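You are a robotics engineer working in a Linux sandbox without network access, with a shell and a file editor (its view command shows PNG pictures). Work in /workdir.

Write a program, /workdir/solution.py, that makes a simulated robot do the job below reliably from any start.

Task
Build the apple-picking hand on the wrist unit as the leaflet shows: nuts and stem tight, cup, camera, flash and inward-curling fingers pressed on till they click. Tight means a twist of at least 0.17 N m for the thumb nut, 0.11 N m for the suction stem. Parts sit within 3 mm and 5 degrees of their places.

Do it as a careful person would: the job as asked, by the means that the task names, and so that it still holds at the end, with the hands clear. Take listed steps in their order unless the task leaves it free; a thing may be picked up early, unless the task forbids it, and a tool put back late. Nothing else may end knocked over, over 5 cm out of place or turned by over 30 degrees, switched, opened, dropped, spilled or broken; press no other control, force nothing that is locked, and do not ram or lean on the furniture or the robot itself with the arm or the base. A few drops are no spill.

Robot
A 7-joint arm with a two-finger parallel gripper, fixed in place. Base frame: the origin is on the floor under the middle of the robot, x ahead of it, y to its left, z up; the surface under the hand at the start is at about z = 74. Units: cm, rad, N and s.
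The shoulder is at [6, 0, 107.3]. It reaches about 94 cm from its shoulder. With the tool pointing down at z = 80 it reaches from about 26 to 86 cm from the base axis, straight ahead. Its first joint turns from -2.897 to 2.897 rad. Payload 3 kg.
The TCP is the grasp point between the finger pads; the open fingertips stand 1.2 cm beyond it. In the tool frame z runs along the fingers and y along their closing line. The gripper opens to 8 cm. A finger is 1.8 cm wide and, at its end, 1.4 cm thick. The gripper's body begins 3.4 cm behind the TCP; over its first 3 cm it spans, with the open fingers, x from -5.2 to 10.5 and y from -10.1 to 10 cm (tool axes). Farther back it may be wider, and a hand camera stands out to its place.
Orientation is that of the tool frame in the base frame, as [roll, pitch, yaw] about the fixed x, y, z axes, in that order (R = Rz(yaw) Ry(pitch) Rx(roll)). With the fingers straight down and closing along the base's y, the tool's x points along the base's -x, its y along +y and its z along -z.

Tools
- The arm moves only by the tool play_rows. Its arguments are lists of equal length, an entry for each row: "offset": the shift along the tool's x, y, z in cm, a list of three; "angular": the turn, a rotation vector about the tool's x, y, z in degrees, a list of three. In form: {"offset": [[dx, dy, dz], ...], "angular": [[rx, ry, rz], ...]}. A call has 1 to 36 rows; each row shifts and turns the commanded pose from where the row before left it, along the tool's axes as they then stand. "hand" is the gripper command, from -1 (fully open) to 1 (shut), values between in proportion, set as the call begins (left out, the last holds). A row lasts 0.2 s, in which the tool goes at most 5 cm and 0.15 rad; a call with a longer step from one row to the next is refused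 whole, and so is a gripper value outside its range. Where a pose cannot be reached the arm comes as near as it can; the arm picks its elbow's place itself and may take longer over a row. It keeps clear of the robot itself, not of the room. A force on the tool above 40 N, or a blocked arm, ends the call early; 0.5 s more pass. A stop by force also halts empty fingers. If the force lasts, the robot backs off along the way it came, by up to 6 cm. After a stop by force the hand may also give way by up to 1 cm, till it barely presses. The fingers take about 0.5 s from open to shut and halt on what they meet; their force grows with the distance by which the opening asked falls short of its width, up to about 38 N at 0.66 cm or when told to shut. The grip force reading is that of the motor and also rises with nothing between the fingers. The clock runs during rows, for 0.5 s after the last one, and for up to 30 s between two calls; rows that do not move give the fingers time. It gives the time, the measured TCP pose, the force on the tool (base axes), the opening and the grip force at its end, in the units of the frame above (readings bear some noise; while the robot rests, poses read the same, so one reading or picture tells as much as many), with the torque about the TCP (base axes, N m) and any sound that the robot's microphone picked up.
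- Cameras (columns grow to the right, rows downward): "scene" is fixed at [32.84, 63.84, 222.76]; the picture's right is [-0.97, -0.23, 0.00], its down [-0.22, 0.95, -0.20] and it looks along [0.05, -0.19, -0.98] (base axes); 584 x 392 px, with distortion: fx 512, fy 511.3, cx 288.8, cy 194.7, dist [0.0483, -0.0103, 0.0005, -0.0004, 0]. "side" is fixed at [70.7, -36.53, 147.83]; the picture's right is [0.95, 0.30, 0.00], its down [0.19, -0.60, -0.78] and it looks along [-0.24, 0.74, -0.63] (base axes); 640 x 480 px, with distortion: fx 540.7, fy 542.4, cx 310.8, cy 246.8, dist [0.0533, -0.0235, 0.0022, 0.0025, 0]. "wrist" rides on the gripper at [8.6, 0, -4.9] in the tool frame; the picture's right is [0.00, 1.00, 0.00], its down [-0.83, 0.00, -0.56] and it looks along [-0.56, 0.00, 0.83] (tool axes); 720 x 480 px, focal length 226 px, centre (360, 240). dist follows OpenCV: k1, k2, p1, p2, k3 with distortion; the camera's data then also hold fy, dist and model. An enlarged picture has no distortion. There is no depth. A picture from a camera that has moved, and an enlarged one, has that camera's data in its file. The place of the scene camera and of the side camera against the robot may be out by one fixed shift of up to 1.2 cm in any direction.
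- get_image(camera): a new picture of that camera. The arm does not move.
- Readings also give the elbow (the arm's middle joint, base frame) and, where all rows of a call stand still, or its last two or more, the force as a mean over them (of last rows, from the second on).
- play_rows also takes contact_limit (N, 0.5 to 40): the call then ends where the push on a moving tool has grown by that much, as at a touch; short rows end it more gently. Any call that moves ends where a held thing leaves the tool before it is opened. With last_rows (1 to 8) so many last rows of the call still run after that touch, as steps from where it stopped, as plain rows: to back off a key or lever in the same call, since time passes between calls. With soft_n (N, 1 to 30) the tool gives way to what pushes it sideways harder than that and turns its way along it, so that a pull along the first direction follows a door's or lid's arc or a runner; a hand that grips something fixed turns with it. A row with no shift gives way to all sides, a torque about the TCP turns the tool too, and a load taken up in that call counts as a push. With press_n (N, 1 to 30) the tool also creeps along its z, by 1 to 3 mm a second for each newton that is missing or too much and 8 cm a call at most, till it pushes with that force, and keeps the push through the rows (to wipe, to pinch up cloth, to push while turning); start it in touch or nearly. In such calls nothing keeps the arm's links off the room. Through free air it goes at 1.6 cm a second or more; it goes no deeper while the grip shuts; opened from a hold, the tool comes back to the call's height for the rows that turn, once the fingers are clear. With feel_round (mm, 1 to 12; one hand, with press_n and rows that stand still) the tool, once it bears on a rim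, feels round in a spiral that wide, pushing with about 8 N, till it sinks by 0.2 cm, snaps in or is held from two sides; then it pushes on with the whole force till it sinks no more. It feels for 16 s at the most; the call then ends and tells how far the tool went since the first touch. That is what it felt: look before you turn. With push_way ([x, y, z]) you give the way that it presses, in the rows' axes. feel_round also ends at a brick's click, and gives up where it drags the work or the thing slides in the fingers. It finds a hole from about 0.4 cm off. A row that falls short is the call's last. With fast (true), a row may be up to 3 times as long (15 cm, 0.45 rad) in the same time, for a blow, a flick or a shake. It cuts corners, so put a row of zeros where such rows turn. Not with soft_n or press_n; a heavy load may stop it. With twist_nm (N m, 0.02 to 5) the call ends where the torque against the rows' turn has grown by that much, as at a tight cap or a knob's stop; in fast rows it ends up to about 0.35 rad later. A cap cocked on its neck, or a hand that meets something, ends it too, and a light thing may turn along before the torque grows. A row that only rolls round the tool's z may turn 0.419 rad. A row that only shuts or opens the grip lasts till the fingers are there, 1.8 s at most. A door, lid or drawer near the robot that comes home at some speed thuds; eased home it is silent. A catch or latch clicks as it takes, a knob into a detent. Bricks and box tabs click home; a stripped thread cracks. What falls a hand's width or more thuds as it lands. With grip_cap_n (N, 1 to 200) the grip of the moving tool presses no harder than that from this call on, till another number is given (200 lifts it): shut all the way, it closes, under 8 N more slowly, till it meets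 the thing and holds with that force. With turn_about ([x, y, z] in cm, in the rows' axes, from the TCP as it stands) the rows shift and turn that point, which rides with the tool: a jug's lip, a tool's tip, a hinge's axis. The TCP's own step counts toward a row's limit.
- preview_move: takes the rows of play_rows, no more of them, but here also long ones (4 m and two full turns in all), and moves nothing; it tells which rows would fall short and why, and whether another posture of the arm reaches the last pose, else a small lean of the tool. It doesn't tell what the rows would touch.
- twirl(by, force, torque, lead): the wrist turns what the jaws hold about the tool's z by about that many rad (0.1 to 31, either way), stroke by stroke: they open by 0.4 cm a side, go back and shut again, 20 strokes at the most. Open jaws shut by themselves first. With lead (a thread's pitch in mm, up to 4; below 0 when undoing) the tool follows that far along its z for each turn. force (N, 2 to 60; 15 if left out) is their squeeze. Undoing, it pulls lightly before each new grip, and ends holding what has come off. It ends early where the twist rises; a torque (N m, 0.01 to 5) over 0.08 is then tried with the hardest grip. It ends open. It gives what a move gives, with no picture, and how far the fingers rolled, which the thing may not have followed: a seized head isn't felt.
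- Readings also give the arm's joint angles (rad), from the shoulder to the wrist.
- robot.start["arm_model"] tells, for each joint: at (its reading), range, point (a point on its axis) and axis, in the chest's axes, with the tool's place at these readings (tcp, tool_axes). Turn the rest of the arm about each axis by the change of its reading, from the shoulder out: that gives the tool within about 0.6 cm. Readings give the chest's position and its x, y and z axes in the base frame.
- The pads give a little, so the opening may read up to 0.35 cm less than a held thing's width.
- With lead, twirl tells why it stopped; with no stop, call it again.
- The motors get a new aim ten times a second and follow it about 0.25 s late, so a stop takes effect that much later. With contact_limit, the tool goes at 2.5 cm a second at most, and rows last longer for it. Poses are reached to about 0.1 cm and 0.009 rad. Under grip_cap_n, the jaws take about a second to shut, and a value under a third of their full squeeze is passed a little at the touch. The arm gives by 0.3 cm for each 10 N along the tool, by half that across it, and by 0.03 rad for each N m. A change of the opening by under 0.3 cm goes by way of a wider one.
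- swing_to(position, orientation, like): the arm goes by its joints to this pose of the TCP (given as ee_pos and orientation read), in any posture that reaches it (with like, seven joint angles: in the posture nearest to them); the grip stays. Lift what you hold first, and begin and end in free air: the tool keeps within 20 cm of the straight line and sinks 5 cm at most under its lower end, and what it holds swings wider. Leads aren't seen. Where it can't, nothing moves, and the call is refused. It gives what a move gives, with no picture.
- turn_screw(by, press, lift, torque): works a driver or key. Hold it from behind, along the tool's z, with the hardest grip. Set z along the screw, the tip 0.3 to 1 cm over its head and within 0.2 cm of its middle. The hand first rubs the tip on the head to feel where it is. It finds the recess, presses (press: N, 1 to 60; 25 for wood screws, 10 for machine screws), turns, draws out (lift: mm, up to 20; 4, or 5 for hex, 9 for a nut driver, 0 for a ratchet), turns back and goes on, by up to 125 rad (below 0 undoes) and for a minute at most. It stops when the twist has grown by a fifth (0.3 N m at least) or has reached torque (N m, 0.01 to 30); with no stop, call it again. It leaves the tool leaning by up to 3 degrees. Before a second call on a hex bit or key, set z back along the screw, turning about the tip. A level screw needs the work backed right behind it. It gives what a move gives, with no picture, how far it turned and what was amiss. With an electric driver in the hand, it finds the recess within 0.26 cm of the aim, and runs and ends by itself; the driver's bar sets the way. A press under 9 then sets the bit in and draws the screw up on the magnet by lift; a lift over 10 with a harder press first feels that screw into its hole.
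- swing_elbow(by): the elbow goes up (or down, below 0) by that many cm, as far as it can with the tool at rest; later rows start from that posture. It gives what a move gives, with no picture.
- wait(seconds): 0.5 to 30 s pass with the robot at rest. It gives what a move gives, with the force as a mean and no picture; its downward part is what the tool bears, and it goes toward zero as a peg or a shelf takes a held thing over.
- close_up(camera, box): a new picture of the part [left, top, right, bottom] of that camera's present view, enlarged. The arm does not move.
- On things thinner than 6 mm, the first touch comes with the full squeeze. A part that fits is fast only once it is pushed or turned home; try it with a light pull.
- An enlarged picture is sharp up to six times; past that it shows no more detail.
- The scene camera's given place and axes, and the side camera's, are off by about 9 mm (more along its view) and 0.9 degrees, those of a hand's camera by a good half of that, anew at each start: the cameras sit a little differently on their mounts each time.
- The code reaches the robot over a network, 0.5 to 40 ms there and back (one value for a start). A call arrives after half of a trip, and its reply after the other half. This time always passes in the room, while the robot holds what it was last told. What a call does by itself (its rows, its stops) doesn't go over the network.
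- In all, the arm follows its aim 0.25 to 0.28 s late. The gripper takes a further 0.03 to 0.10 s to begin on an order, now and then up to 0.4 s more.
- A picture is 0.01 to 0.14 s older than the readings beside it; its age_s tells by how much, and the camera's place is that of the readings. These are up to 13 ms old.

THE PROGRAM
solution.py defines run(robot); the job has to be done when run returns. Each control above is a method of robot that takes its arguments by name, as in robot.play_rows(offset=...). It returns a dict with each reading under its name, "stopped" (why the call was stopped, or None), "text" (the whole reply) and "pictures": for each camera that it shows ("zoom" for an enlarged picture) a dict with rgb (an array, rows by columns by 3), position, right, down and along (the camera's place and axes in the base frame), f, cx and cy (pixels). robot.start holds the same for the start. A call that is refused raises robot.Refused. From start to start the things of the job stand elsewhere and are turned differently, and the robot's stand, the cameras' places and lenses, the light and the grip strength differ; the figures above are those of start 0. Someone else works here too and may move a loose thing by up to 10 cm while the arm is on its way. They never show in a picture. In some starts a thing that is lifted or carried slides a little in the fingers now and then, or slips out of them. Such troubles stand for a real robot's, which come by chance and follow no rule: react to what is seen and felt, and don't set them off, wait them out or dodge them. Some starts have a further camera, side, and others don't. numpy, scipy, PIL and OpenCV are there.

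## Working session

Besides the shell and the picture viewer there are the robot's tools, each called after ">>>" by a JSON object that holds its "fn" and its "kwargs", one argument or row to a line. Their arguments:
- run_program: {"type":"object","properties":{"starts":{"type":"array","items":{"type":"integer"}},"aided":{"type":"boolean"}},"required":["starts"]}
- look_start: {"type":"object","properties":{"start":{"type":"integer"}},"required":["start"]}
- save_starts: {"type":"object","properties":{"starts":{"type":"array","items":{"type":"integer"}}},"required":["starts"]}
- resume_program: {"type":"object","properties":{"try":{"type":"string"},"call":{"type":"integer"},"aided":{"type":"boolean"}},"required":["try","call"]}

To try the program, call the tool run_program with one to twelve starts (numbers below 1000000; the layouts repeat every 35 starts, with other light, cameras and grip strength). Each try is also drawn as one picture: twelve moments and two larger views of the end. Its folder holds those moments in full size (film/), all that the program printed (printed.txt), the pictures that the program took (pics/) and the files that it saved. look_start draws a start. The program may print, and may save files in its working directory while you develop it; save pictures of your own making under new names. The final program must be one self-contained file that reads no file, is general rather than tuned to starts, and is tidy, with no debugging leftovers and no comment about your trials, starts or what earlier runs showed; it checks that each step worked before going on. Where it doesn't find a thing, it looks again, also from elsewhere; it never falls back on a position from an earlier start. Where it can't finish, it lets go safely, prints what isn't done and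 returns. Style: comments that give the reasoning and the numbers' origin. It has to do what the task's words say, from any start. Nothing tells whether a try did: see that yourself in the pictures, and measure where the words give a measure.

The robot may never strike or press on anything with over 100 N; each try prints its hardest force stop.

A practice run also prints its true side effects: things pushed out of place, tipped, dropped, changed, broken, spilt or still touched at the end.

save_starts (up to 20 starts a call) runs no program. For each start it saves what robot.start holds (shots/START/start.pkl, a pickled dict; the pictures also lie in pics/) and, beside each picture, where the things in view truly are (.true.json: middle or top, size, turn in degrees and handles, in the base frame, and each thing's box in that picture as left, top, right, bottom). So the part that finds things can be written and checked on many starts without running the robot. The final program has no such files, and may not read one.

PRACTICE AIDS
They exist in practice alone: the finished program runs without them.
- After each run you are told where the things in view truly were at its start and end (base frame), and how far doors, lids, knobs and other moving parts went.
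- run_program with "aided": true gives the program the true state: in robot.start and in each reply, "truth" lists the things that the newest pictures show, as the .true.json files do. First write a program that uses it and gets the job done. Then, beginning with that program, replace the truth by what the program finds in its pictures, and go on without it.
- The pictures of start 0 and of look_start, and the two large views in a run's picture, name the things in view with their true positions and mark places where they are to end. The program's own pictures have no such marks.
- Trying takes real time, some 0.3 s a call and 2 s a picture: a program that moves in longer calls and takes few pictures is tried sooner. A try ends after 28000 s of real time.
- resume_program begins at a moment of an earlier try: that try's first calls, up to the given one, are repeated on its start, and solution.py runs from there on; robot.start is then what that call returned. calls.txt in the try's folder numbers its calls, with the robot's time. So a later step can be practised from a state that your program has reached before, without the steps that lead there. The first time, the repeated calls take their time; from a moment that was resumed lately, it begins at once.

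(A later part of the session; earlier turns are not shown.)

```bash
cd /workdir && ls && ls dev dev/src && wc -l dev/src/*.py && cat dev/build.py
```

```text
bak
dev
pics
runs
shots
solution.py
start0
dev:
ba0.py
base0.py
build.py
dbg.py
e2.py
ed.py
exp1.py
exp2.py
fit_parts.py
fit_parts2.py
fit_unit.py
fit_unit2.py
geo.py
lib.py
mc.py
mont.py
odd.sh
rv.py
scene2.pkl
scene3.pkl
scene6.pkl
shapefit.py
show.sh
src
t_a.py
t_b.py
t_cal.py
t_dir.py
t_mc.py
t_plan.py
t_prof.py
t_stats.py
t_survey.py
t_unit.py
tw.py
unit.pkl
unit2.pkl
units.pkl
x_drop.py
x_exp.py
x_log.py
x_survey.py

dev/src:
a_geometry.py
b_shapes.py
c_vision.py
d_arm.py
e_scene.py
f_plan.py
g_job.py
   229 dev/src/a_geometry.py
   203 dev/src/b_shapes.py
   284 dev/src/c_vision.py
   228 dev/src/d_arm.py
   214 dev/src/e_scene.py
   458 dev/src/f_plan.py
   525 dev/src/g_job.py
  2141 total
"""build.py [extra files...]: concatenates dev/src into dev/lib.py; with --solution also into solution.py"""
import glob, sys
text=''.join(open(f).read() for f in sorted(glob.glob('/workdir/dev/src/*.py')))
open('/workdir/dev/lib.py','w').write(text)
if '--solution' in sys.argv:
    extra=''.join(open(f).read() for f in sys.argv[1:] if f.endswith('.py'))
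    open('/workdir/solution.py','w').write((text+extra).rstrip('\n')+'\n')
```

```bash
cd /workdir && cat dev/src/a_geometry.py dev/src/b_shapes.py
```

```text
"""Builds the apple-picking hand on the wrist unit, in the order of the leaflet.

The hand camera does all the seeing.  Every thing is described by a small solid
model, and a thing is found by laying its model's edges and colours over the
pictures.  The unit is found first and serves as the target that calibrates the
camera's mount; then the table is surveyed.  Each part is looked at again before
it is gripped, in the fingers before it goes on, and in its place afterwards.

Lengths are in cm, angles in rad, forces in N; a pose is a 4 x 4 matrix.
"""
import functools
import itertools
from dataclasses import dataclass, field

import cv2
import numpy as np
from scipy.spatial import ConvexHull
from scipy.spatial.transform import Rotation

# ---------------------------------------------------------------- geometry

X, Y, Z = np.eye(3)
TURN = 2 * np.pi
DEG = np.pi / 180


def norm(v):
    return np.linalg.norm(v, axis=-1)


def unit(v):
    return v / np.maximum(norm(v), 1e-12)[..., None]


def rot(vector):
    return cv2.Rodrigues(np.asarray(vector, float))[0]


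def rotvec(R):
    return Rotation.from_matrix(R).as_rotvec()


def rot_onto(a, b):
    """The shortest rotation that takes direction a to direction b."""
    axis = np.cross(a, b)
    return rot((unit(axis) if norm(axis) > 1e-9 else Y) * np.arctan2(norm(axis), a @ b))


def pose(position=(0, 0, 0), R=None, yaw=0.0):
    T = np.eye(4)
    T[:3, :3] = rot(yaw * Z) if R is None else R
    T[:3, 3] = position
    return T


def inv(T):
    return pose(-T[:3, :3].T @ T[:3, 3], T[:3, :3].T)


def apply(T, points):
    return np.asarray(points) @ T[:3, :3].T + T[:3, 3]


def shifted(T, by):
    return pose(T[:3, 3] + by, T[:3, :3])


def apart(A, B):
    """Distance and angle between two poses."""
    return norm(A[:3, 3] - B[:3, 3]), norm(rotvec(A[:3, :3].T @ B[:3, :3]))


def heading(angle):
    return np.array([np.cos(angle), np.sin(angle), 0.0])


def bearing_of(vector):
    return np.arctan2(vector[1], vector[0])


def yaws(n, span=TURN):
    return np.array([pose(yaw=span * k / n) for k in range(n)])


def attitudes(step, fold):
    """All attitudes, about step apart, of a thing that looks the same in so many turns about its z."""
    n = int(2 * TURN / step ** 2)
    spins = yaws(int(TURN / fold / step) + 1, TURN / fold) if fold else [pose()]
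    # The thing's axis runs over the sphere in a spiral that turns by the golden angle.
    return [pose(yaw=2.39996 * k) @ pose(R=rot(np.arccos(1 - (2 * k + 1) / n) * Y)) @ spin
            for k in range(n) for spin in spins]


def grid(middle, radius, step):
    """Points at the height of middle, in a disc round it."""
    xy = np.mgrid[-radius:radius:step, -radius:radius:step].reshape(2, -1).T
    return middle + np.c_[xy, np.zeros(len(xy))][norm(xy) < radius]


def thinned(points, step):
    """Indices of one point in each cube of that size."""
    return np.sort(np.unique(np.floor(points / step + 0.37), axis=0, return_index=True)[1])


def box(x0, x1, y0, y1, z0, z1):
    return np.array(list(itertools.product((x0, x1), (y0, y1), (z0, z1))), float)


def slab(hx, hy, z0, z1, x=0.0):
    return box(x - hx, x + hx, -hy, hy, z0, z1)


def lathe(*profile, at=(0, 0), n=24):
    """Corners of a round solid from (radius, z) pairs; one flat looks along +x."""
    a = (np.arange(n) + 0.5) * TURN / n
    grow = 2 / (1 + np.cos(np.pi / n))          # the polygon straddles the circle
    return np.concatenate([np.c_[at[0] + grow * r * np.cos(a), at[1] + grow * r * np.sin(a),
                                 np.full(n, z)] for r, z in profile])


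def cylinder(r, z0, z1, **where):
    return lathe((r, z0), (r, z1), **where)


class Solids:
    """A union of convex solids, each given by its corners."""

    def __init__(self, corners):
        self.hulls = [ConvexHull(c) for c in corners]
        planes = [h.equations[np.unique(np.round(h.equations, 5) + 0.0, axis=0, return_index=True)[1]]
                  for h in self.hulls]
        self.planes = np.concatenate(planes)
        self.first = np.cumsum([0] + [len(p) for p in planes[:-1]])
        self.corners = np.concatenate(corners)
        self.middle = (self.corners.min(0) + self.corners.max(0)) / 2
        self.radius = norm(self.corners - self.middle).max()

    def distances(self, points):
        """A lower bound of each point's distance from each solid; negative inside."""
        return np.maximum.reduceat(points @ self.planes[:, :3].T + self.planes[:, 3], self.first, axis=1)

    def cast(self, origins, directions):
        """How far each ray goes till it enters a solid (inf if it never does)."""
        height = origins @ self.planes[:, :3].T + self.planes[:, 3] + 0.004
        rate = directions @ self.planes[:, :3].T
        t = -height / np.where(np.abs(rate) < 1e-9, 1e-9, rate)
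        enter = np.maximum(np.maximum.reduceat(np.where(rate <= -1e-9, t, 0), self.first, axis=1), 0)
        leave = np.minimum.reduceat(np.where(rate > -1e-9, t, 1e4), self.first, axis=1)
        return np.where(enter < leave, enter, np.inf).min(1)

    def hides(self, points, eye):
        way = unit(eye - points)
        return self.cast(points + 0.03 * way, way) < norm(eye - points)


class Shape(Solids):
    """Coloured solids, with points along their edges and over their faces."""

    def __init__(self, solids, step=0.1):
        super().__init__([corners for corners, _ in solids])
        self._sample_edges(step)
        self._sample_faces(step, np.array([colour for _, colour in solids]))
        skin = np.r_[self.edge, self.face]
        self.skin = skin[thinned(skin, 3 * step)]
        self._outlooks = {}

    def _buried(self, points, owner):
        d = self.distances(points)
        d[np.arange(len(points)), owner] = 1
        return (d < 0).any(1)

    def _sample_edges(self, step):
        rows = []
        for k, hull in enumerate(self.hulls):
            normals = hull.equations[:, :3]
            for i, (triangle, neighbours) in enumerate(zip(hull.simplices, hull.neighbors)):
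                for corner, j in enumerate(neighbours):
                    if j > i and normals[i] @ normals[j] < 0.99999:
                        a, b = hull.points[np.delete(triangle, corner)]
                        n = max(1, round(norm(b - a) / step))
                        rows += [(k, *(a + (b - a) * (m + 0.5) / n), *unit(b - a), *normals[i], *normals[j])
                                 for m in range(n)]
        rows = np.array(rows)
        owner, (P, along, n1, n2) = rows[:, 0].astype(int), np.split(rows[:, 1:], 4, axis=1)
        # An edge doesn't show where other solids cover both its faces, or carry one on flush.
        cos, e = (n1 * n2).sum(1, keepdims=True), 0.004
        b1 = self._buried(P + e * n1 + 3 * e * unit(n1 * cos - n2), owner)
        b2 = self._buried(P + e * n2 + 3 * e * unit(n2 * cos - n1), owner)
        keep = ~((b1 & b2) | ((b1 | b2) & ~self._buried(P + 2 * e * unit(n1 + n2), owner)))
        self.edge, self.along, self.n1, self.n2 = P[keep], along[keep], n1[keep], n2[keep]
        self.sharp = cos[keep, 0] < 0.88        # blunter edges show only as an outline

    def _sample_faces(self, step, colours):
        triangles = np.concatenate([h.points[h.simplices] for h in self.hulls])
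        normals = np.concatenate([h.equations[:, :3] for h in self.hulls])
        owner = np.concatenate([np.full(len(h.simplices), k) for k, h in enumerate(self.hulls)])
        area = norm(np.cross(triangles[:, 1] - triangles[:, 0], triangles[:, 2] - triangles[:, 0])) / 2
        random = np.random.default_rng(0)
        i = random.choice(len(area), int(area.sum() / (1.5 * step) ** 2), p=area / area.sum())
        P = (triangles[i] * random.dirichlet((1, 1, 1), len(i))[..., None]).sum(1)
        keep = thinned(P, 2.5 * step)
        keep = keep[~self._buried(P[keep] + 0.004 * normals[i[keep]], owner[i[keep]])]
        self.face, self.normal, self.colour = P[keep], normals[i[keep]], colours[owner[i[keep]]]

    def edges_from(self, eye):
        """Indices of the edge points that show from there."""
        way = eye - self.edge
        f1, f2 = (way * self.n1).sum(1) > 0, (way * self.n2).sum(1) > 0
        i = np.flatnonzero(np.where(self.sharp, f1 | f2, f1 ^ f2))
        return i[~self.hides(self.edge[i], eye)]

    def faces_from(self, eye):
        """Indices of the face points that show from there, each as often as its slant allows."""
        slant = (unit(eye - self.face) * self.normal).sum(1)
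        i = np.flatnonzero(slant > 0.15 + 0.85 * (np.arange(len(slant)) * 0.618 % 1))
        return i[~self.hides(self.face[i], eye)]

    def outlook(self, eye):
        """A few of the edge and face points that show from about that side, kept for reuse."""
        key = tuple(np.round(unit(eye - self.middle) * 5))
        if key not in self._outlooks:
            eye = self.middle + 35 * unit(np.array(key))
            edges, faces = self.edges_from(eye), self.faces_from(eye)
            few = int(np.clip(12 * self.radius, 40, 120))
            self._outlooks[key] = tuple(i[np.linspace(0, len(i) - 1, min(n, len(i))).astype(int)]
                                        for i, n in ((edges, few), (faces, few // 2)))
        return self._outlooks[key]


# ---------------------------------------------------------------- the things
# All sizes were measured on enlarged pictures of the things.  A part's frame has its origin
# in the middle of its underside and z up; the unit's frame lies on the table, with x toward
# the flash's bracket and y toward the leaflet.

PALE, DARK, RED, WARM, GREEN, BLUE, ANY = range(7)

STUDS = (30 * DEG, 150 * DEG, 270 * DEG)        # bearings round the unit's shaft
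CHANNELS = (90 * DEG, 210 * DEG, 330 * DEG)
STUD_CIRCLE = 4.8
DISC_TOP = 5.8
BRACKET_TOP = 4.6
PEG_OUT = 9.7
PLATE = (8.46, 6.97, 0.8)                       # half length, half width, height
BOARD = (9.0, 3.5, 1.17)


def hole(r, z, at=(0, 0)):
    """A hole shows only by its rim, so it is a wafer of no set colour."""
    return cylinder(r, z - 0.02, z + 0.012, at=at, n=16), ANY


def turned(bearings, solids):
    return [(apply(pose(yaw=a), corners), colour) for a in bearings for corners, colour in solids]


def unit_shape():
    solids = [(slab(*PLATE[:2], 0, PLATE[2]), RED),
              (cylinder(4.8, PLATE[2], 1.95), PALE), (cylinder(4.15, 1.95, 5.2), PALE),
              (cylinder(6.19, 5.2, DISC_TOP, n=48), DARK),
              (slab(11.39, 2.27, 4.1, BRACKET_TOP), PALE),
              (cylinder(0.59, DISC_TOP, 9.7, n=16), PALE),
              (lathe((0.4, 9.7), (0.4, 10.7), (0.3, 10.8), n=16), PALE),
              (lathe((0.5, BRACKET_TOP), (0.5, 5.57), (0.35, 5.77), at=(PEG_OUT, 0), n=16), PALE),
              (np.r_[slab(0.5, 0.9, BRACKET_TOP, 5.5, -PEG_OUT), slab(0.35, 0.75, 5.5, 5.8, -PEG_OUT)], PALE)]
    solids += [(cylinder(0.4, PLATE[2], 0.9, at=at, n=8), PALE)
               for at in itertools.product((-7.24, 7.24), (-5.71, 5.71))]
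    stud = dict(at=(STUD_CIRCLE, 0), n=12)
    solids += turned(STUDS, [(cylinder(0.64, DISC_TOP, 7.45, **stud), PALE),
                             (lathe((0.29, 7.45), (0.29, 9.37), (0.21, 9.45), **stud), PALE)])
    # A channel is three walls, each with a lip that flares outward.
    knee, lip = 6.35, 6.72
    walls = [box(5.67, 5.82, -1.05, 1.05, DISC_TOP, knee),
             np.r_[box(5.67, 5.82, -1.05, 1.05, knee, knee), box(5.8, 5.97, -1.05, 1.05, lip, lip)]]
    for side in ((1, 1, 1), (1, -1, 1)):
        walls += [side * box(2.4, 5.96, 1.05, 1.2, DISC_TOP, knee),
                  side * np.r_[box(2.4, 5.96, 1.05, 1.2, knee, knee), box(2.4, 5.96, 1.19, 1.36, lip, lip)]]
    return Shape(solids + turned(CHANNELS, [(wall, PALE) for wall in walls]), step=0.14)


def leaflet_shape():
    """A board that leans back from its lower edge, the origin, over a flat foot."""
    leaning = pose(R=rot(-32 * DEG * X))
    return Shape([(apply(leaning, box(-21.3, 21.3, 0, 0.3, 0, 31.3)), PALE),
                  (box(-21.2, 21.2, 0.3, 16.6, 0, 0.2), ANY)], step=0.35)


def board_shape():
    return Shape([(slab(*BOARD[:2], 0, BOARD[2]), WARM)]
                 + [(cylinder(0.45, BOARD[2], 2.1, at=(x, 0), n=8), ANY) for x in (-6, 0, 6)], step=0.14)


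def finger_shape():
    """A square socket and a blade of four straight pieces that curls toward -x."""
    knots = ((1.96, -0.37, 0.6), (4.55, 0.31, 1.29), (7.03, 0.5, 1.5), (9.22, -0.1, 0.9), (10.83, -1.2, -0.2))
    blade = [box(inner, outer, -0.89, 0.89, z, z) for z, inner, outer in knots]
    pad = [box(inner - 0.28, inner, -0.85, 0.85, z, z) for z, inner, _ in knots[2:]]
    return Shape([(slab(0.99, 0.99, 0, 1.96), PALE)]
                 + [(np.r_[a, b], PALE) for a, b in zip(blade, blade[1:])]
                 + [(np.r_[a, b], GREEN) for a, b in zip(pad, pad[1:])])


@dataclass(eq=False)
class Kind:
    """A kind of thing.

    fold:  how many turns about its z look the same; 0 for a round thing.
    lies:  the directions that may point down when it has fallen over.
    holds: where the jaws may take it: (middle of the zone, closing line, width, how unwelcome).
    """
    name: str
    shape: Shape
    colour: int
    count: int = 1
    fold: int = 1
    lies: tuple = ()
    holds: tuple = ()

    def set_down(self, R):
        """Its pose in that attitude, touching level ground with its middle over the origin."""
        return pose(-np.r_[R[:2] @ self.shape.middle, (self.shape.corners @ R[2]).min()], R)

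    def rest(self, down):
        """Its pose on level ground, on the side of its hull that faces about that way."""
        normals = ConvexHull(self.shape.corners).equations[:, :3]
        normal = normals[np.argmax(normals @ unit(np.array(down, float)))]
        return self.set_down(np.eye(3) if normal[2] < -0.999 else rot_onto(normal, -Z))

    def twins(self):
        """The turns about its z that leave it the same."""
        return yaws(self.fold or 24)


def hold(z, width, x=0.0, line=Y, cost=0.0):
    return np.array([x, 0, z]), unit(np.array(line, float)), width, cost


UNIT = Kind('wrist unit', unit_shape(), DARK)
LEAFLET = Kind('leaflet', leaflet_shape(), PALE)
PEG_BOARD = Kind('peg board', board_shape(), WARM, fold=2)

GEAR = Kind('drive gear', Shape([(cylinder(1.84, 0, 1.54), WARM), hole(0.63, 1.54)]), WARM,
            fold=0, lies=(X,), holds=(hold(0.8, 3.68),))
KNUCKLE = Kind('knuckle block', Shape([
    (box(-1.79, -0.17, -0.97, 0.97, 0, 1.6), BLUE), (box(-0.17, 1.79, -0.97, 0.97, 0, 2.4), BLUE),
    (np.r_[slab(0.5, 0.58, 2.4, 3.6, 0.8), slab(0.37, 0.45, 3.8, 3.8, 0.8)], PALE)]), BLUE,
    count=3, lies=(Y, -Y, X, -X, (-0.7, 0, 0.7)),
    holds=(hold(1.5, 1.94, x=0.8), hold(1.0, 3.58, line=X, cost=2.0)))
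COVER = Kind('three-armed cover', Shape(
    [(cylinder(3.16, 0, 0.58, n=32), PALE), (cylinder(1.37, 0.58, 2.2), PALE), hole(0.665, 2.2)]
    + turned((0, TURN / 3, 2 * TURN / 3), [(box(2.5, 4.3, -0.89, 0.89, 0, 0.58), PALE),
                                           (cylinder(1.01, 0, 0.58, at=(STUD_CIRCLE, 0), n=16), PALE),
                                           hole(0.365, 0.58, (STUD_CIRCLE, 0))])), PALE,
    fold=3, lies=(Z,),
    holds=(*(hold(1.45, 2.74, line=heading(a * DEG)) for a in range(0, 60, 15)),
           hold(0.29, 2.02, x=STUD_CIRCLE, cost=6.0)))
NUT = Kind('thumb nut', Shape([(cylinder(0.62, 0, 1.13, n=16), WARM), (cylinder(1.22, 1.13, 2.46), RED),
                               hole(0.3, 2.46)]), RED,
           count=3, fold=0, lies=(X, (0.88, 0, -0.47), Z), holds=(hold(1.8, 2.44),))
STEM = Kind('suction stem', Shape([(lathe((1.19, 0), (1.19, 2.1), (1.1, 2.19)), WARM),
                                   (lathe((0.45, 2.19), (0.45, 3.0), (0.33, 3.16), n=16), WARM)]), WARM,
            fold=0, lies=(X,), holds=(hold(1.2, 2.38),))
CUP = Kind('suction cup', Shape([(cylinder(0.98, 0, 1.1), GREEN),
                                 (lathe((0.98, 1.1), (1.7, 1.56), (0.98, 1.9)), GREEN),
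                                 (lathe((0.98, 1.9), (1.8, 2.25), (0.98, 2.55)), GREEN),
                                 (lathe((0.98, 2.43), (1.8, 2.85), (1.8, 2.93)), GREEN)]), GREEN,
           fold=0, lies=(Z, X, (0.9, 0, -0.42)), holds=(hold(2.4, 3.6), hold(0.5, 1.96, cost=2.0)))
FLASH = Kind('flash head', Shape([(cylinder(1.39, 0, 3.2), WARM), (cylinder(1.09, 3.2, 3.27), PALE)]), WARM,
             fold=0, lies=(X, Z), holds=(hold(2.0, 2.78),))
CAMERA = Kind('fruit camera', Shape([(slab(1.25, 2.17, 0, 3.0), DARK)] + [
    solid for y in (-1.1, 1.1)
    for solid in ((cylinder(0.72, 3.0, 3.32, at=(0, y), n=16), ANY), hole(0.53, 3.32, (0, y)))]), DARK,
    fold=2, lies=(X, Y, Z), holds=(hold(2.0, 4.34), hold(2.0, 2.5, line=X)))
FINGER = Kind('curved finger', finger_shape(), PALE, count=3, lies=(Y, -Y, (1, 0, -0.07), -X),
              holds=(hold(9.4, 1.78, x=0.2), hold(8.1, 1.78, x=0.6, cost=0.5), hold(5.8, 1.78, x=0.9, cost=1.0),
                     hold(5.0, 0.99, x=0.84, line=(1, 0, -0.08), cost=2.0)))

PARTS = (KNUCKLE, NUT, CUP, FLASH, GEAR, STEM, CAMERA, COVER, FINGER)


def jaw_corners(opening):
    """The two jaws in the tool frame: a tip that carries the pad, and a shank that flares."""
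    h = opening / 2
    tip = np.r_[box(-0.9, 0.9, h, h + 1.45, 1.2, 1.2), box(-0.95, 0.95, h, h + 1.6, -0.65, -0.65)]
    shank = np.r_[box(-0.95, 0.95, h + 0.1, h + 1.6, -0.65, -0.65), box(-1.05, 1.05, h + 0.1, h + 2.7, -3.5, -2.3)]
    return [corners * (1, side, 1) for side in (1, -1) for corners in (tip, shank)]


def hand_corners():
    """The gripper's body, the box on its back, and the hand camera on its strut."""
    camera = apply(pose((9.3, 0, -6.5), rot(-34 * DEG * Y)), slab(1.35, 1.35, -1.35, 1.35))
    return [np.r_[slab(2.1, 10.2, -3.4, -3.4), slab(3.1, 10.4, -11.3, -8)],
            box(-5.2, -2, -1.7, 1.7, -8.6, -5), camera,
            np.r_[slab(0.6, 0.6, -7.6, -6.4, 9), slab(0.6, 0.6, -13, -10.5, 2.5)]]


@dataclass(eq=False)
class Thing:
    """A thing in the room."""
    kind: Kind
    pose: np.ndarray
    loose: bool = False     # a part that isn't built in yet
    parked: int = 0         # how often it has been put on a free spot

    @property
    def place(self):
        return self.pose[:3, 3]

    @property
    def middle(self):
        return apply(self.pose, self.kind.shape.middle)

    @property
    def corners(self):
        return apply(self.pose, self.kind.shape.corners)

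    @property
    def skin(self):
        return apply(self.pose, self.kind.shape.skin)

    @property
    def upright(self):
        return self.pose[2, 2] > np.cos(10 * DEG)

    def sides(self):
        """The rests in which a fallen thing may be laid on a side, beginning with the one it is in."""
        sides = [down for down in self.kind.lies if abs(down[2]) < 0.5 and not self.upright]
        return [self.kind.rest(down) for down in sorted(sides, key=lambda down: self.pose[2, :3] @ down)]

    def distance(self, points):
        return self.kind.shape.distances(apply(inv(self.pose), points)).min(1)
```

```bash
cd /workdir && cat dev/src/c_vision.py dev/src/d_arm.py
```

```text
# ---------------------------------------------------------------- seeing

# The hand camera in the tool frame, as the robot's data give it.
CAMERA_ON_TOOL = pose((8.6, 0, -4.9), rot(-34.24 * DEG * Y) @ rot(90 * DEG * Z))

# How well a pixel's class (columns) agrees with a surface's colour (rows).  Shaded steel reads
# as dark, as does the shaded side of anything; red and brass blend where they meet.
GRASS = 6                                       # a class that no part's colour agrees with
AGREEMENT = np.array([[1.0, 0.6, 0.0, 0.0, 0.2, 0.0, 0.2],
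                      [0.2, 1.0, 0.0, 0.0, 0.0, 0.1, 0.0],
                      [0.0, 0.2, 1.0, 0.2, 0.0, 0.0, 0.0],
                      [0.0, 0.2, 0.2, 1.0, 0.0, 0.0, 0.0],
                      [0.1, 0.3, 0.0, 0.0, 1.0, 0.0, 0.0],
                      [0.0, 0.2, 0.0, 0.0, 0.0, 1.0, 0.0],
                      [0.8, 0.8, 0.8, 0.8, 0.8, 0.8, 0.8]], np.float32)

# The ways in which a fit may move a thing, as (shift, turn) in the base frame.
SLIDE = np.eye(6)[[0, 1]]
LEVEL = np.eye(6)[[0, 1, 5]]
RAISED = np.eye(6)[[0, 1, 2, 5]]
FREE = np.eye(6)
BINS = 8                                        # edge directions told apart in a search
CELL = 4                                        # pixels to a cell of a view's depth map


def classify(rgb):
    """Each pixel's colour class.  The greys (table, steel) give the cast and the brightness."""
    rgb = cv2.GaussianBlur(rgb, (0, 0), 0.7) + 4
    some = rgb[::6, ::6].reshape(-1, 3)
    grey = some[(some.min(1) > 0.68 * some.max(1)) & (some.max(1) > 50) & (some.max(1) < 250)]
    if len(grey) < 50:
        grey = np.full((1, 3), 150.0)
    cast = np.median(grey / grey.mean(1, keepdims=True), axis=0)
    hue, saturation, value = cv2.split(cv2.cvtColor((rgb / cast).astype(np.float32), cv2.COLOR_RGB2HSV))
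    value = value / np.percentile(grey.mean(1), 70)
    classes = np.array([RED, WARM, GRASS, GREEN, BLUE, RED], np.uint8)[np.digitize(hue, (18, 62, 125, 190, 280))]
    plain = saturation < 0.24 + 0.035 / np.maximum(value, 0.05)
    return np.where(plain, np.where(value < 0.58, DARK, PALE), classes).astype(np.uint8)


@dataclass
class Lens:
    """What calibration has found out about the hand camera."""
    mount: np.ndarray = field(default_factory=pose)             # true pose against the given one
    offsets: list = field(default_factory=list)                 # the tool's readings against the camera's


class View:
    """A picture of the hand camera, and where it was taken from."""

    def __init__(self, picture, lens, opening, aim):
        self.lens, self.aim = lens, aim
        axes = np.array([picture[k] for k in ('right', 'down', 'along')], float)
        self.given = pose(picture['position'], rot(rotvec(axes.T)))
        self.f = picture['f']
        self.centre = np.array([picture['cx'], picture['cy']]) - 0.5      # pixels count from their middles
        self.hand = Solids(jaw_corners(max(opening - 0.1, 0)) + hand_corners()[:1])
        rgb = np.asarray(picture['rgb'], np.float32)
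        self.size = np.array(rgb.shape[1::-1])
        self.classes = classify(rgb)
        # The root evens out grain and contrast between bright and dark places.
        self.tone = cv2.GaussianBlur(np.sqrt(rgb + 10), (0, 0), 0.8)
        grain = np.percentile(norm(self.tone[2:] - self.tone[:-2])[::4, ::4], 25) / 2
        self.faint = max(0.17, 5 * grain)       # the slope of an edge that counts by half
        self._ridges = None
        self.refresh()

    def refresh(self):
        """Takes over the latest calibration."""
        given = shifted(self.given, np.mean(self.lens.offsets, axis=0))
        self.tool = given @ inv(CAMERA_ON_TOOL)
        self.pose = given @ self.lens.mount
        self.eye = self.pose[:3, 3]

    def local(self, points):
        return (points - self.eye) @ self.pose[:3, :3]

    def pixels(self, points):
        q = self.local(points)
        return self.centre + self.f * q[..., :2] / np.maximum(q[..., 2:], 0.1)

    def rays(self, pixels):
        return unit(np.c_[(pixels - self.centre) / self.f, np.ones(len(pixels))]) @ self.pose[:3, :3].T

    def scale(self, point):
        """Pixels to a cm at that point."""
        return self.f / max(self.local(point)[2], 1.0)

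    def frames(self, points, border=1):
        uv = self.pixels(points)
        return ((uv >= border) & (uv <= self.size - 1 - border)).all(-1)

    def shows(self, points, others=(), border=1):
        """Which points are in the picture, hidden neither by the hand nor by those things."""
        shown = self.frames(points, border)
        screens = [(self.hand, self.tool)] + [(thing.kind.shape, thing.pose) for thing in others]
        for solids, T in screens:
            to_eye = self.eye - points[shown]
            off_line = norm(np.cross(unit(to_eye), apply(T, solids.middle) - points[shown]))
            i = np.flatnonzero(shown)[off_line < solids.radius]
            if len(i):
                shown[i] = ~solids.hides(apply(inv(T), points[i]), apply(inv(T), self.eye))
        return shown

    def across(self, points, along):
        """The direction in the picture that crosses edges which run that way."""
        return unit(self.pixels(points + 0.01 * along) - self.pixels(points))[:, ::-1] * (1, -1)

    def crossings(self, uv, normal, reach):
        """The four strongest edges within reach on each line: their offsets in pixels and their worth."""
        steps = np.arange(-reach - 2, reach + 3, dtype=float)
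        line = uv[:, None] + steps[None, :, None] * normal[:, None]
        beside = 1.5 * (normal[:, ::-1] * (1, -1))[:, None]
        tone = sum(cv2.remap(self.tone, (line + k * beside).astype(np.float32), None, cv2.INTER_LINEAR,
                             borderMode=cv2.BORDER_REPLICATE) for k in (-1, 0, 1)) / 3
        slope = norm(tone[:, 2:] - tone[:, :-2]) / 2
        a, b, c = slope[:, :-2], slope[:, 1:-1], slope[:, 2:]
        peak = (b >= a) & (b > c) & (b > self.faint / 3)
        offset = steps[2:-2] + np.where(peak, (a - c) / 2 / np.minimum(a - 2 * b + c, -1e-9), 0)
        worth = peak * b ** 2 / (b ** 2 + self.faint ** 2) * (0.6 + 0.4 * b / (slope.max(1, keepdims=True) + 1e-6))
        best = np.argsort(-worth, axis=1)[:, :4]
        return np.take_along_axis(offset, best, 1), np.take_along_axis(worth, best, 1)

    def ridges(self, slack):
        """For each edge direction, how strong an edge lies within about slack cm of each pixel."""
        slack = int(np.clip(round(slack * self.scale(self.aim)), 1, 20))
        if self._ridges is None or self._ridges[0] != slack:
            gx, gy = (cv2.Sobel(self.tone, cv2.CV_32F, *order) / 8 for order in ((1, 0), (0, 1)))
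            xx, yy, xy = (gx * gx).sum(2), (gy * gy).sum(2), (gx * gy).sum(2)
            power, angle = np.hypot(xx - yy, 2 * xy), np.arctan2(2 * xy, xx - yy) / 2
            worth = 255 * power / (power + (1.5 * self.faint) ** 2)
            disc = cv2.getStructuringElement(cv2.MORPH_ELLIPSE, (2 * slack + 1,) * 2)
            self._ridges = slack, np.array([
                cv2.dilate((worth * np.cos(angle - k * np.pi / BINS) ** 8).astype(np.uint8), disc)
                for k in range(BINS)])
        return self._ridges[1]

    def forget(self):
        """Starts the map of how far away the known things are, with the hand alone."""
        self.refresh()
        self.depth = np.full(self.size[::-1] // CELL, np.inf, np.float32)
        self.learn(self.hand, self.tool)

    def learn(self, solids, T):
        """Enters a known thing into that map."""
        rows, columns = self.depth.shape
        uv = self.pixels(apply(T, solids.corners)) / CELL
        (u0, v0), (u1, v1) = (np.clip(c, 0, (columns, rows)).astype(int) for c in (uv.min(0), uv.max(0) + 1))
        if u1 > u0 and v1 > v0:
            grid = np.mgrid[v0:v1, u0:u1].reshape(2, -1).T[:, ::-1]
            rays = self.rays((grid + 0.5) * CELL - 0.5) @ T[:3, :3]
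            eye = apply(inv(T), self.eye)[None]
            far = np.concatenate([solids.cast(eye, some) for some in np.array_split(rays, len(rays) // 2000 + 1)])
            self.depth[v0:v1, u0:u1] = np.minimum(self.depth[v0:v1, u0:u1], far.reshape(v1 - v0, -1))

    def sample(self, points):
        """Row and column of each point, and whether it is in the picture before all known things."""
        uv = np.round(self.pixels(points)).astype(int)
        inside = ((uv >= 0) & (uv < self.size)).all(-1)
        u, v = uv[..., 0] * inside, uv[..., 1] * inside
        return v, u, inside & (norm(points - self.eye) < self.depth[v // CELL, u // CELL] + 0.5)


def edge_lines(thing, view, others, reach):
    """The thing's edge points that a view shows, and what the picture has across each of them."""
    shape, T = thing.kind.shape, thing.pose
    scale = view.scale(thing.middle)
    reach = int(np.clip(reach * scale, 3, 60))
    i = shape.edges_from(apply(inv(T), view.eye))
    i = i[::int(np.ceil(len(i) / 900)) or 1]
    i = i[view.shows(apply(T, shape.edge[i]), others, border=3)]
    if len(i) < 8:
        return None
    points = apply(T, shape.edge[i])
    normal = view.across(points, shape.along[i] @ T[:3, :3].T)
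    return points, normal, reach, scale, *view.crossings(view.pixels(points), normal, reach)


def fit(thing, views, others=(), ways=LEVEL, reaches=(0.6, 0.3, 0.15), calibrate=False):
    """Moves a thing till its edges lie on those of the pictures, seeking them within each reach in turn.

    With calibrate, the camera's mount is fitted along with it.
    """
    for reach in reaches:
        rates, offsets, worths, wide, fine = [], [], [], [], []
        for view in views:
            lines = edge_lines(thing, view, others, reach)
            if lines is None:
                continue
            points, normal, pixels, scale, offset, worth = lines
            q = view.local(points)
            # How far each point moves across its edge, in pixels, for a shift in the camera's axes.
            slant = (normal * q[:, :2]).sum(1) / q[:, 2]
            pull = np.c_[normal, -slant] * view.f / q[:, 2:]
            push = pull @ view.pose[:3, :3].T
            rate = np.c_[push, np.cross(points - thing.middle, push)] @ ways.T
            rates.append(np.c_[rate, -pull, -np.cross(q, pull)] if calibrate else rate)
            offsets.append(offset)
            worths.append(worth)
            wide.append(np.full(len(q), pixels / 2))
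            fine.append(np.full(len(q), max(0.8, pixels / 6, 0.012 * scale)))   # models hold to 0.012 cm
        if not rates:
            return
        J, offset, worth, wide, fine = map(np.concatenate, (rates, offsets, worths, wide, fine))
        # Damping keeps still what the pictures leave open; a turn is weighed by the thing's size.
        stiffness = norm(ways * np.repeat((1, thing.kind.shape.radius), 3))
        damping = np.diag(np.r_[stiffness, (1, 1, 1, 30, 30, 30)][:J.shape[1]] ** 2) * 5 / reach ** 2
        x = np.zeros(J.shape[1])
        for share in np.linspace(0, 1, 12):     # each point trusts near edges more and more
            sigma = wide ** (1 - share) * fine ** share
            weight = worth * np.exp(-((offset - (J @ x)[:, None]) / sigma[:, None]) ** 2 / 2)
            total = weight.sum(1)
            goal = (weight * offset).sum(1) / np.maximum(total, 1e-9)
            weighted = J.T * (total / (total + 0.2) / sigma ** 2)
            x = np.linalg.solve(weighted @ J + damping, weighted @ goal)
        move, middle = x[:len(ways)] @ ways, thing.middle
        thing.pose = pose(middle + move[:3], rot(move[3:])) @ pose(-middle) @ thing.pose
        if calibrate:
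            views[0].lens.mount = views[0].lens.mount @ pose(x[-6:-3], rot(x[-3:]))
            for view in views:
                view.refresh()


def likeness(thing, views, others=()):
    """How well the pictures bear a thing out (0 to 1), and how many whole sights of it they hold."""
    shape, T = thing.kind.shape, thing.pose
    edges = colours = sights = 0.0
    for view in views:
        if not view.frames(thing.corners[::3]).any():
            continue
        i = shape.faces_from(apply(inv(T), view.eye))
        points = apply(T, shape.face[i])
        shown = view.shows(points, others)
        lines = edge_lines(thing, view, others, 0.1) if shown.any() else None
        if lines is not None:
            *_, scale, offset, worth = lines
            u, v = np.round(view.pixels(points[shown])).astype(int).T
            hit = worth * np.exp(-(offset / max(1.3, 0.06 * scale)) ** 2 / 2)
            edges += shown.mean() * hit.max(1).mean()
            colours += shown.mean() * AGREEMENT[shape.colour[i[shown]], view.classes[v, u]].mean()
            sights += shown.mean()
    return (edges * colours / sights ** 2 if sights else 0.0), sights


def best_fit(kind, starts, views, others, ways, enough=1.0):
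    """Fits a thing from each of those poses till one is good enough; gives the best likeness, sights and pose."""
    best = (-1.0, 0.0, None)
    for start in starts:
        trial = Thing(kind, start)
        fit(trial, views, others, ways, (0.5, 0.3, 0.15, 0.1))
        best = max(best, (*likeness(trial, views, others), trial.pose), key=lambda entry: entry[0])
        if best[0] > enough:
            break
    return best


def matches(kind, turns, spots, views, slack):
    """Tries a kind of thing in each of those poses on each spot; gives the best for each spot.

    Edges count within slack cm.  Returns the scores and the poses.
    """
    shape = kind.shape
    scores, chosen = np.zeros(len(spots)), np.zeros(len(spots), int)
    tiles = np.unique(np.floor(spots[:, :2] / 10), axis=0, return_inverse=True)[1].ravel()
    for tile in np.unique(tiles):               # within a tile the same points show
        j = np.flatnonzero(tiles == tile)
        here, middle = spots[j, None].astype(np.float32), spots[j].mean(0)
        near = [view for view in views if view.frames(spots[j]).any()]
        for k, T in enumerate(turns):
            sums = np.zeros((4, len(j)))
            for view in near:
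                e, f = shape.outlook(apply(inv(T), view.eye - middle))
                points = apply(T, np.r_[shape.edge[e], shape.face[f]])
                normal = view.across(points[:len(e)] + middle, shape.along[e] @ T[:3, :3].T)
                bins = np.round(np.arctan2(normal[:, 1], normal[:, 0]) * BINS / np.pi).astype(int) % BINS
                (ve, vf), (ue, uf), (se, sf) = (np.split(a, [len(e)], axis=1) for a in view.sample(here + points))
                sums += ((view.ridges(slack)[bins, ve, ue] * se).mean(1) / 255, se.mean(1),
                         (AGREEMENT[shape.colour[f], view.classes[vf, uf]] * sf).mean(1), sf.mean(1))
            score = sums[0] / (sums[1] + 0.2) * sums[2] / (sums[3] + 0.2)      # a glimpse proves little
            better = score > scores[j]
            scores[j[better]], chosen[j[better]] = score[better], k
    return scores, [shifted(turns[k], spot) for k, spot in zip(chosen, spots)]


# ---------------------------------------------------------------- the arm

# Link lengths from the arm's model: shoulder to elbow, elbow to wrist, the wrist's offset from
# the tool's axis, and from there to the TCP.  The forearm's own axis is bent down by KINK.
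UPPER_ARM, FOREARM, WRIST_OFFSET, TOOL_LENGTH, KINK = 32.66, 39.28, 8.8, 20.7, 12.1 * DEG
ROW_SHIFT, ROW_TURN, ROW_ROLL, ROWS = 4.5, 0.14, 0.41, 36       # just within a call's limits
GIVE = np.array([0.015, 0.015, 0.03])                           # cm for each N, in the tool's axes


class Trouble(Exception):
    """A step went wrong in a way that a new look and a new try may mend."""


@dataclass
class Posture:
    """How the arm stands, elbow up, for a place and a direction of the tool."""
    hub: np.ndarray         # where the wrist's offset meets the tool's axis
    wrist: np.ndarray
    elbow: np.ndarray
    zero: np.ndarray        # the tool's axes with the last joint at zero
    slack: float            # how much farther the arm could stretch
    bend: float             # the sixth joint; the wrist is singular where it is zero


class Arm:
    """The robot's controls, in terms of poses.  It keeps track of the commanded pose, the aim."""

    def __init__(self, robot):
        self.robot = robot
        start, model = robot.start, robot.start['arm_model']
        self.shoulder = np.array(start['chest position']) + np.array(model['point'][0]) @ start['chest axes']
        self.roll_range = np.array(model['range'][6])
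        self.lens = Lens()
        self.heard = []
        self._read(start)
        self.aim = self.at

    def _read(self, reply):
        self.reply, self.stopped = reply, reply['stopped']
        self.at = pose(reply['ee_pos'], Rotation.from_euler('xyz', reply['orientation']).as_matrix())
        self.width = reply['grip_width']
        self.force = np.array(reply.get('mean force', reply['contact_force']))
        self.last_joint = reply['joint angles'][6]
        if reply.get('heard'):
            self.heard.append(str(reply['heard']))

    # -- kinematics

    def posture(self, position, way):
        hub = position - TOOL_LENGTH * way
        back = unit((self.shoulder - hub) * (1, 1, 0))
        side = first = unit(back - (back @ way) * way)
        for _ in range(4):                      # the wrist's offset lies in the forearm's plane
            wrist = hub + WRIST_OFFSET * side
            span, out = norm(wrist - self.shoulder), unit(wrist - self.shoulder)
            up = unit(Z - out[2] * out)
            along = (UPPER_ARM ** 2 - FOREARM ** 2 + span ** 2) / (2 * span)
            elbow = self.shoulder + along * out + np.sqrt(max(UPPER_ARM ** 2 - along ** 2, 0)) * up
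            forearm = rot(KINK * np.cross(up, out)) @ unit(wrist - elbow)
            athwart = (forearm @ way) * way - forearm
            side = unit(athwart + 0.1 * side)
        bend = np.arctan2(norm(athwart), forearm @ way) * (1 if athwart @ first > 0 else -1)
        return Posture(hub, wrist, elbow, np.c_[side, np.cross(way, side), way], UPPER_ARM + FOREARM - span, bend)

    def roll_of(self, T, posture=None):
        """The last joint's angle for a pose, counted about the middle of its range."""
        x = T[:3, 0] @ (posture or self.posture(T[:3, 3], T[:3, 2])).zero
        middle = self.roll_range.mean()
        return (np.arctan2(x[1], x[0]) - middle + np.pi) % TURN - np.pi + middle

    def rolled(self, position, way, roll):
        return pose(position, self.posture(position, way).zero @ rot(roll * Z))

    def strain(self, T):
        """How near a pose is to the arm's limits: about 0 when far, inf when beyond."""
        posture = self.posture(T[:3, 3], T[:3, 2])
        room = np.abs(self.roll_of(T, posture) - self.roll_range.mean()) - np.ptp(self.roll_range) / 2
        if not (0.6 < posture.slack < 45 and posture.bend > 0.1 and room < -0.15):
            return np.inf
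        return (0.5 * max(0, 4 - posture.slack) + 5 * max(0, 0.5 - posture.bend)
                + 3 * max(0, room + 0.5) + 0.1 * (room + np.pi))

    def eased(self, T):
        """That pose, drawn in and rolled just so far that the arm takes it with ease."""
        position, way = T[:3, 3].copy(), T[:3, 2]
        while self.posture(position, way).slack < 3 and norm((position - self.shoulder)[:2]) > 40:
            position += unit((self.shoulder - position) * (1, 1, 0))
        roll = self.roll_of(pose(position, T[:3, :3]))
        return self.rolled(position, way, np.clip(roll, *(self.roll_range + (0.35, -0.35))))

    def line(self, goal, step=ROW_SHIFT):
        """Poses, a row apart, straight to a goal that is turned by little."""
        start = self.aim
        shift, turn = goal[:3, 3] - start[:3, 3], rotvec(start[:3, :3].T @ goal[:3, :3])
        n = int(max(1, np.ceil(norm(shift) / step), np.ceil(norm(turn) / ROW_TURN)))
        return [pose(start[:3, 3] + shift * k / n, start[:3, :3] @ rot(turn * k / n)) for k in range(1, n + 1)]

    def swing(self, goal):
        """Poses from the aim to a goal, both included, that roll the way the last joint allows.

        Near that joint's limits the elbow gives way, so only its reading tells on which side it is.
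        """
        start = self.aim
        rolls = [self.roll_of(start), self.roll_of(goal)]
        rolls[0] += TURN * round((self.last_joint - rolls[0]) / TURN)
        n = int(max(2, norm(goal[:3, 3] - start[:3, 3]) / 2, abs(rolls[1] - rolls[0]) / 0.1,
                    norm(goal[:3, 2] - start[:3, 2]) / 0.1))
        mixes = [(1 - t) * start + t * goal for t in np.linspace(0, 1, n + 1)]
        return [self.rolled(T[:3, 3], unit(T[:3, 2]), roll) for T, roll in zip(mixes, np.linspace(*rolls, n + 1))]

    def paced(self, path):
        """Rows along a path of poses, each as long as a row may be."""
        path = [self.aim] + list(path)
        lengths = [max(d / ROW_SHIFT, a / ROW_TURN) for d, a in map(apart, path, path[1:])]
        marks = np.r_[0, np.cumsum(lengths)]
        rows = []
        for mark in np.linspace(0, marks[-1], int(marks[-1]) + 2)[1:]:
            k = min(np.searchsorted(marks, mark, 'right'), len(lengths)) - 1
            t, (a, b) = (mark - marks[k]) / max(lengths[k], 1e-9), path[k:k + 2]
            rows.append(pose((1 - t) * a[:3, 3] + t * b[:3, 3], a[:3, :3] @ rot(t * rotvec(a[:3, :3].T @ b[:3, :3]))))
        return rows

    # -- moving

    def _rows(self, poses):
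        steps = [inv(a) @ b for a, b in zip([self.aim] + poses, poses)]
        return dict(offset=[s[:3, 3].round(4).tolist() for s in steps],
                    angular=[(rotvec(s[:3, :3]) / DEG).round(4).tolist() for s in steps])

    def _call(self, control, **arguments):
        try:
            return control(**arguments)
        except self.robot.Refused as refusal:
            raise Trouble(f'the robot refused: {refusal}') from refusal

    def downward(self):
        """That direction in the tool's axes."""
        return (-Z @ self.at[:3, :3]).tolist()

    def _relaxed(self):
        """Where the tool would be if nothing pushed it."""
        R = self.at[:3, :3]
        return self.at[:3, 3] - R @ (GIVE * (self.force @ R))

    def play(self, poses, opening=None, **options):
        """Runs a row to each pose; tells whether all of them ran."""
        if opening is not None:
            options['hand'] = float(np.clip(1 - opening / 4, -1, 1))
        for k in range(0, len(poses), ROWS):
            some = poses[k:k + ROWS]
            far = apart(self.aim, some[-1])[0] > 10
            self._read(self._call(self.robot.play_rows, **self._rows(some), **options))
            # The robot doesn't tell its aim.  It stays within 0.1 cm and 0.01 rad of the readings,
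            # so it is taken from them where they differ more, and drawn toward them on long ways.
            position, R = some[-1][:3, 3], some[-1][:3, :3]
            turn = rotvec(R.T @ self.at[:3, :3])
            miss = norm(position - self._relaxed())
            if not (self.stopped or 'press_n' in options) and (miss > 1.5 or norm(turn) > 0.15):
                self.stopped = 'the arm falls short'
            if self.stopped or 'press_n' in options or miss > 0.25:
                position = self._relaxed()
            self.aim = pose(position, R @ rot(turn * (1 if norm(turn) > 0.035 else 0.3 * far)))
            if self.stopped:
                return False
        return True

    def roll(self, by, lead=0.0, wait=0, **options):
        """Turns the tool about its z, following a thread of that pitch, after some rows for the jaws."""
        n = int(abs(by) / ROW_ROLL) + 1
        return self.play([self.aim] * wait + [self.aim @ pose(lead * by * k / n / TURN * Z, yaw=by * k / n)
                                              for k in range(1, n + 1)], **options)

    def twist(self, readings):
        """The mean torque about the vertical that the resting tool feels; one reading errs by 0.025 N m."""
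        return np.mean([self._call(self.robot.wait, seconds=0.5)['wrist_torque'][2] for _ in range(readings)])

    def rest(self, rows=2, **options):
        return self.play([self.aim] * rows, **options)

    def move(self, goal, step=ROW_SHIFT, **options):
        return self.play(self.line(goal, step), **options)

    def home_in(self, goal, point=(0, 0, 0), **options):
        """Goes the last bit to a goal in three moves, and takes out the mean error that their ends show.

        The joints stick and slip by about 0.05 cm anew with each move, so one reading tells
        little.  The error is judged at a point that rides with the tool.
        """
        meant, shift, turn = self.aim, np.zeros(3), np.zeros(3)
        for k in (1, 2, 3):
            shift += (apply(meant, point) - apply(self.at, point)) / k
            turn += rotvec(meant[:3, :3] @ self.at[:3, :3].T) / (k + 1)
            meant = pose(meant[:3, 3] + (goal - meant)[:3, 3] / (4 - k), goal[:3, :3])
            anchor = apply(meant, point)
            if not self.move(pose(anchor + shift, rot(turn)) @ pose(-anchor) @ meant, **options):
                return False
        if norm(apply(goal, point) - apply(self.at, point)) > 0.4:
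            self.stopped = 'the arm falls short'
        return not self.stopped

    # -- looking

    def view(self, picture, aim):
        """The readings of the tool and of its camera differ by a shift that stays the same."""
        self.lens.offsets.append((self.at @ CAMERA_ON_TOOL)[:3, 3] - picture['position'])
        return View(picture, self.lens, self.width, aim)

    def look(self, points, border=0.0):
        """A picture of the part of the camera's view that holds those points, or comes nearest to them."""
        given = self.robot.start['pictures']['wrist']
        size = np.array(given['rgb'].shape[1::-1])
        q = apply(inv(self.at @ CAMERA_ON_TOOL @ self.lens.mount), points)
        depth = np.maximum(q[:, 2:], 1.0)
        uv = (given['cx'], given['cy']) + given['f'] * q[:, :2] / depth
        spare = 4 + border * given['f'] / depth.mean()
        low, high = np.clip(uv.min(0) - spare, 0, size), np.clip(uv.max(0) + spare, 0, size)
        share = np.clip(((high - low) / size).max(), 1 / 6, 1)          # sharp up to six times
        span = np.ceil(share * 120).astype(int) * size // 120
        corner = np.clip(np.round((low + high - span) / 2), 0, size - span).astype(int)
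        reply = self._call(self.robot.close_up, camera='wrist', box=[*corner.tolist(), *(corner + span).tolist()])
        return self.view(reply['pictures']['zoom'], np.mean(points, axis=0))


def pointing_down(position, bearing, pitch=0.0):
    """A tool pose with its camera toward that bearing; pitch swings the tips toward the camera's side."""
    return pose(position, rot(bearing * Z) @ rot(np.pi * X) @ rot(pitch * Y))
```

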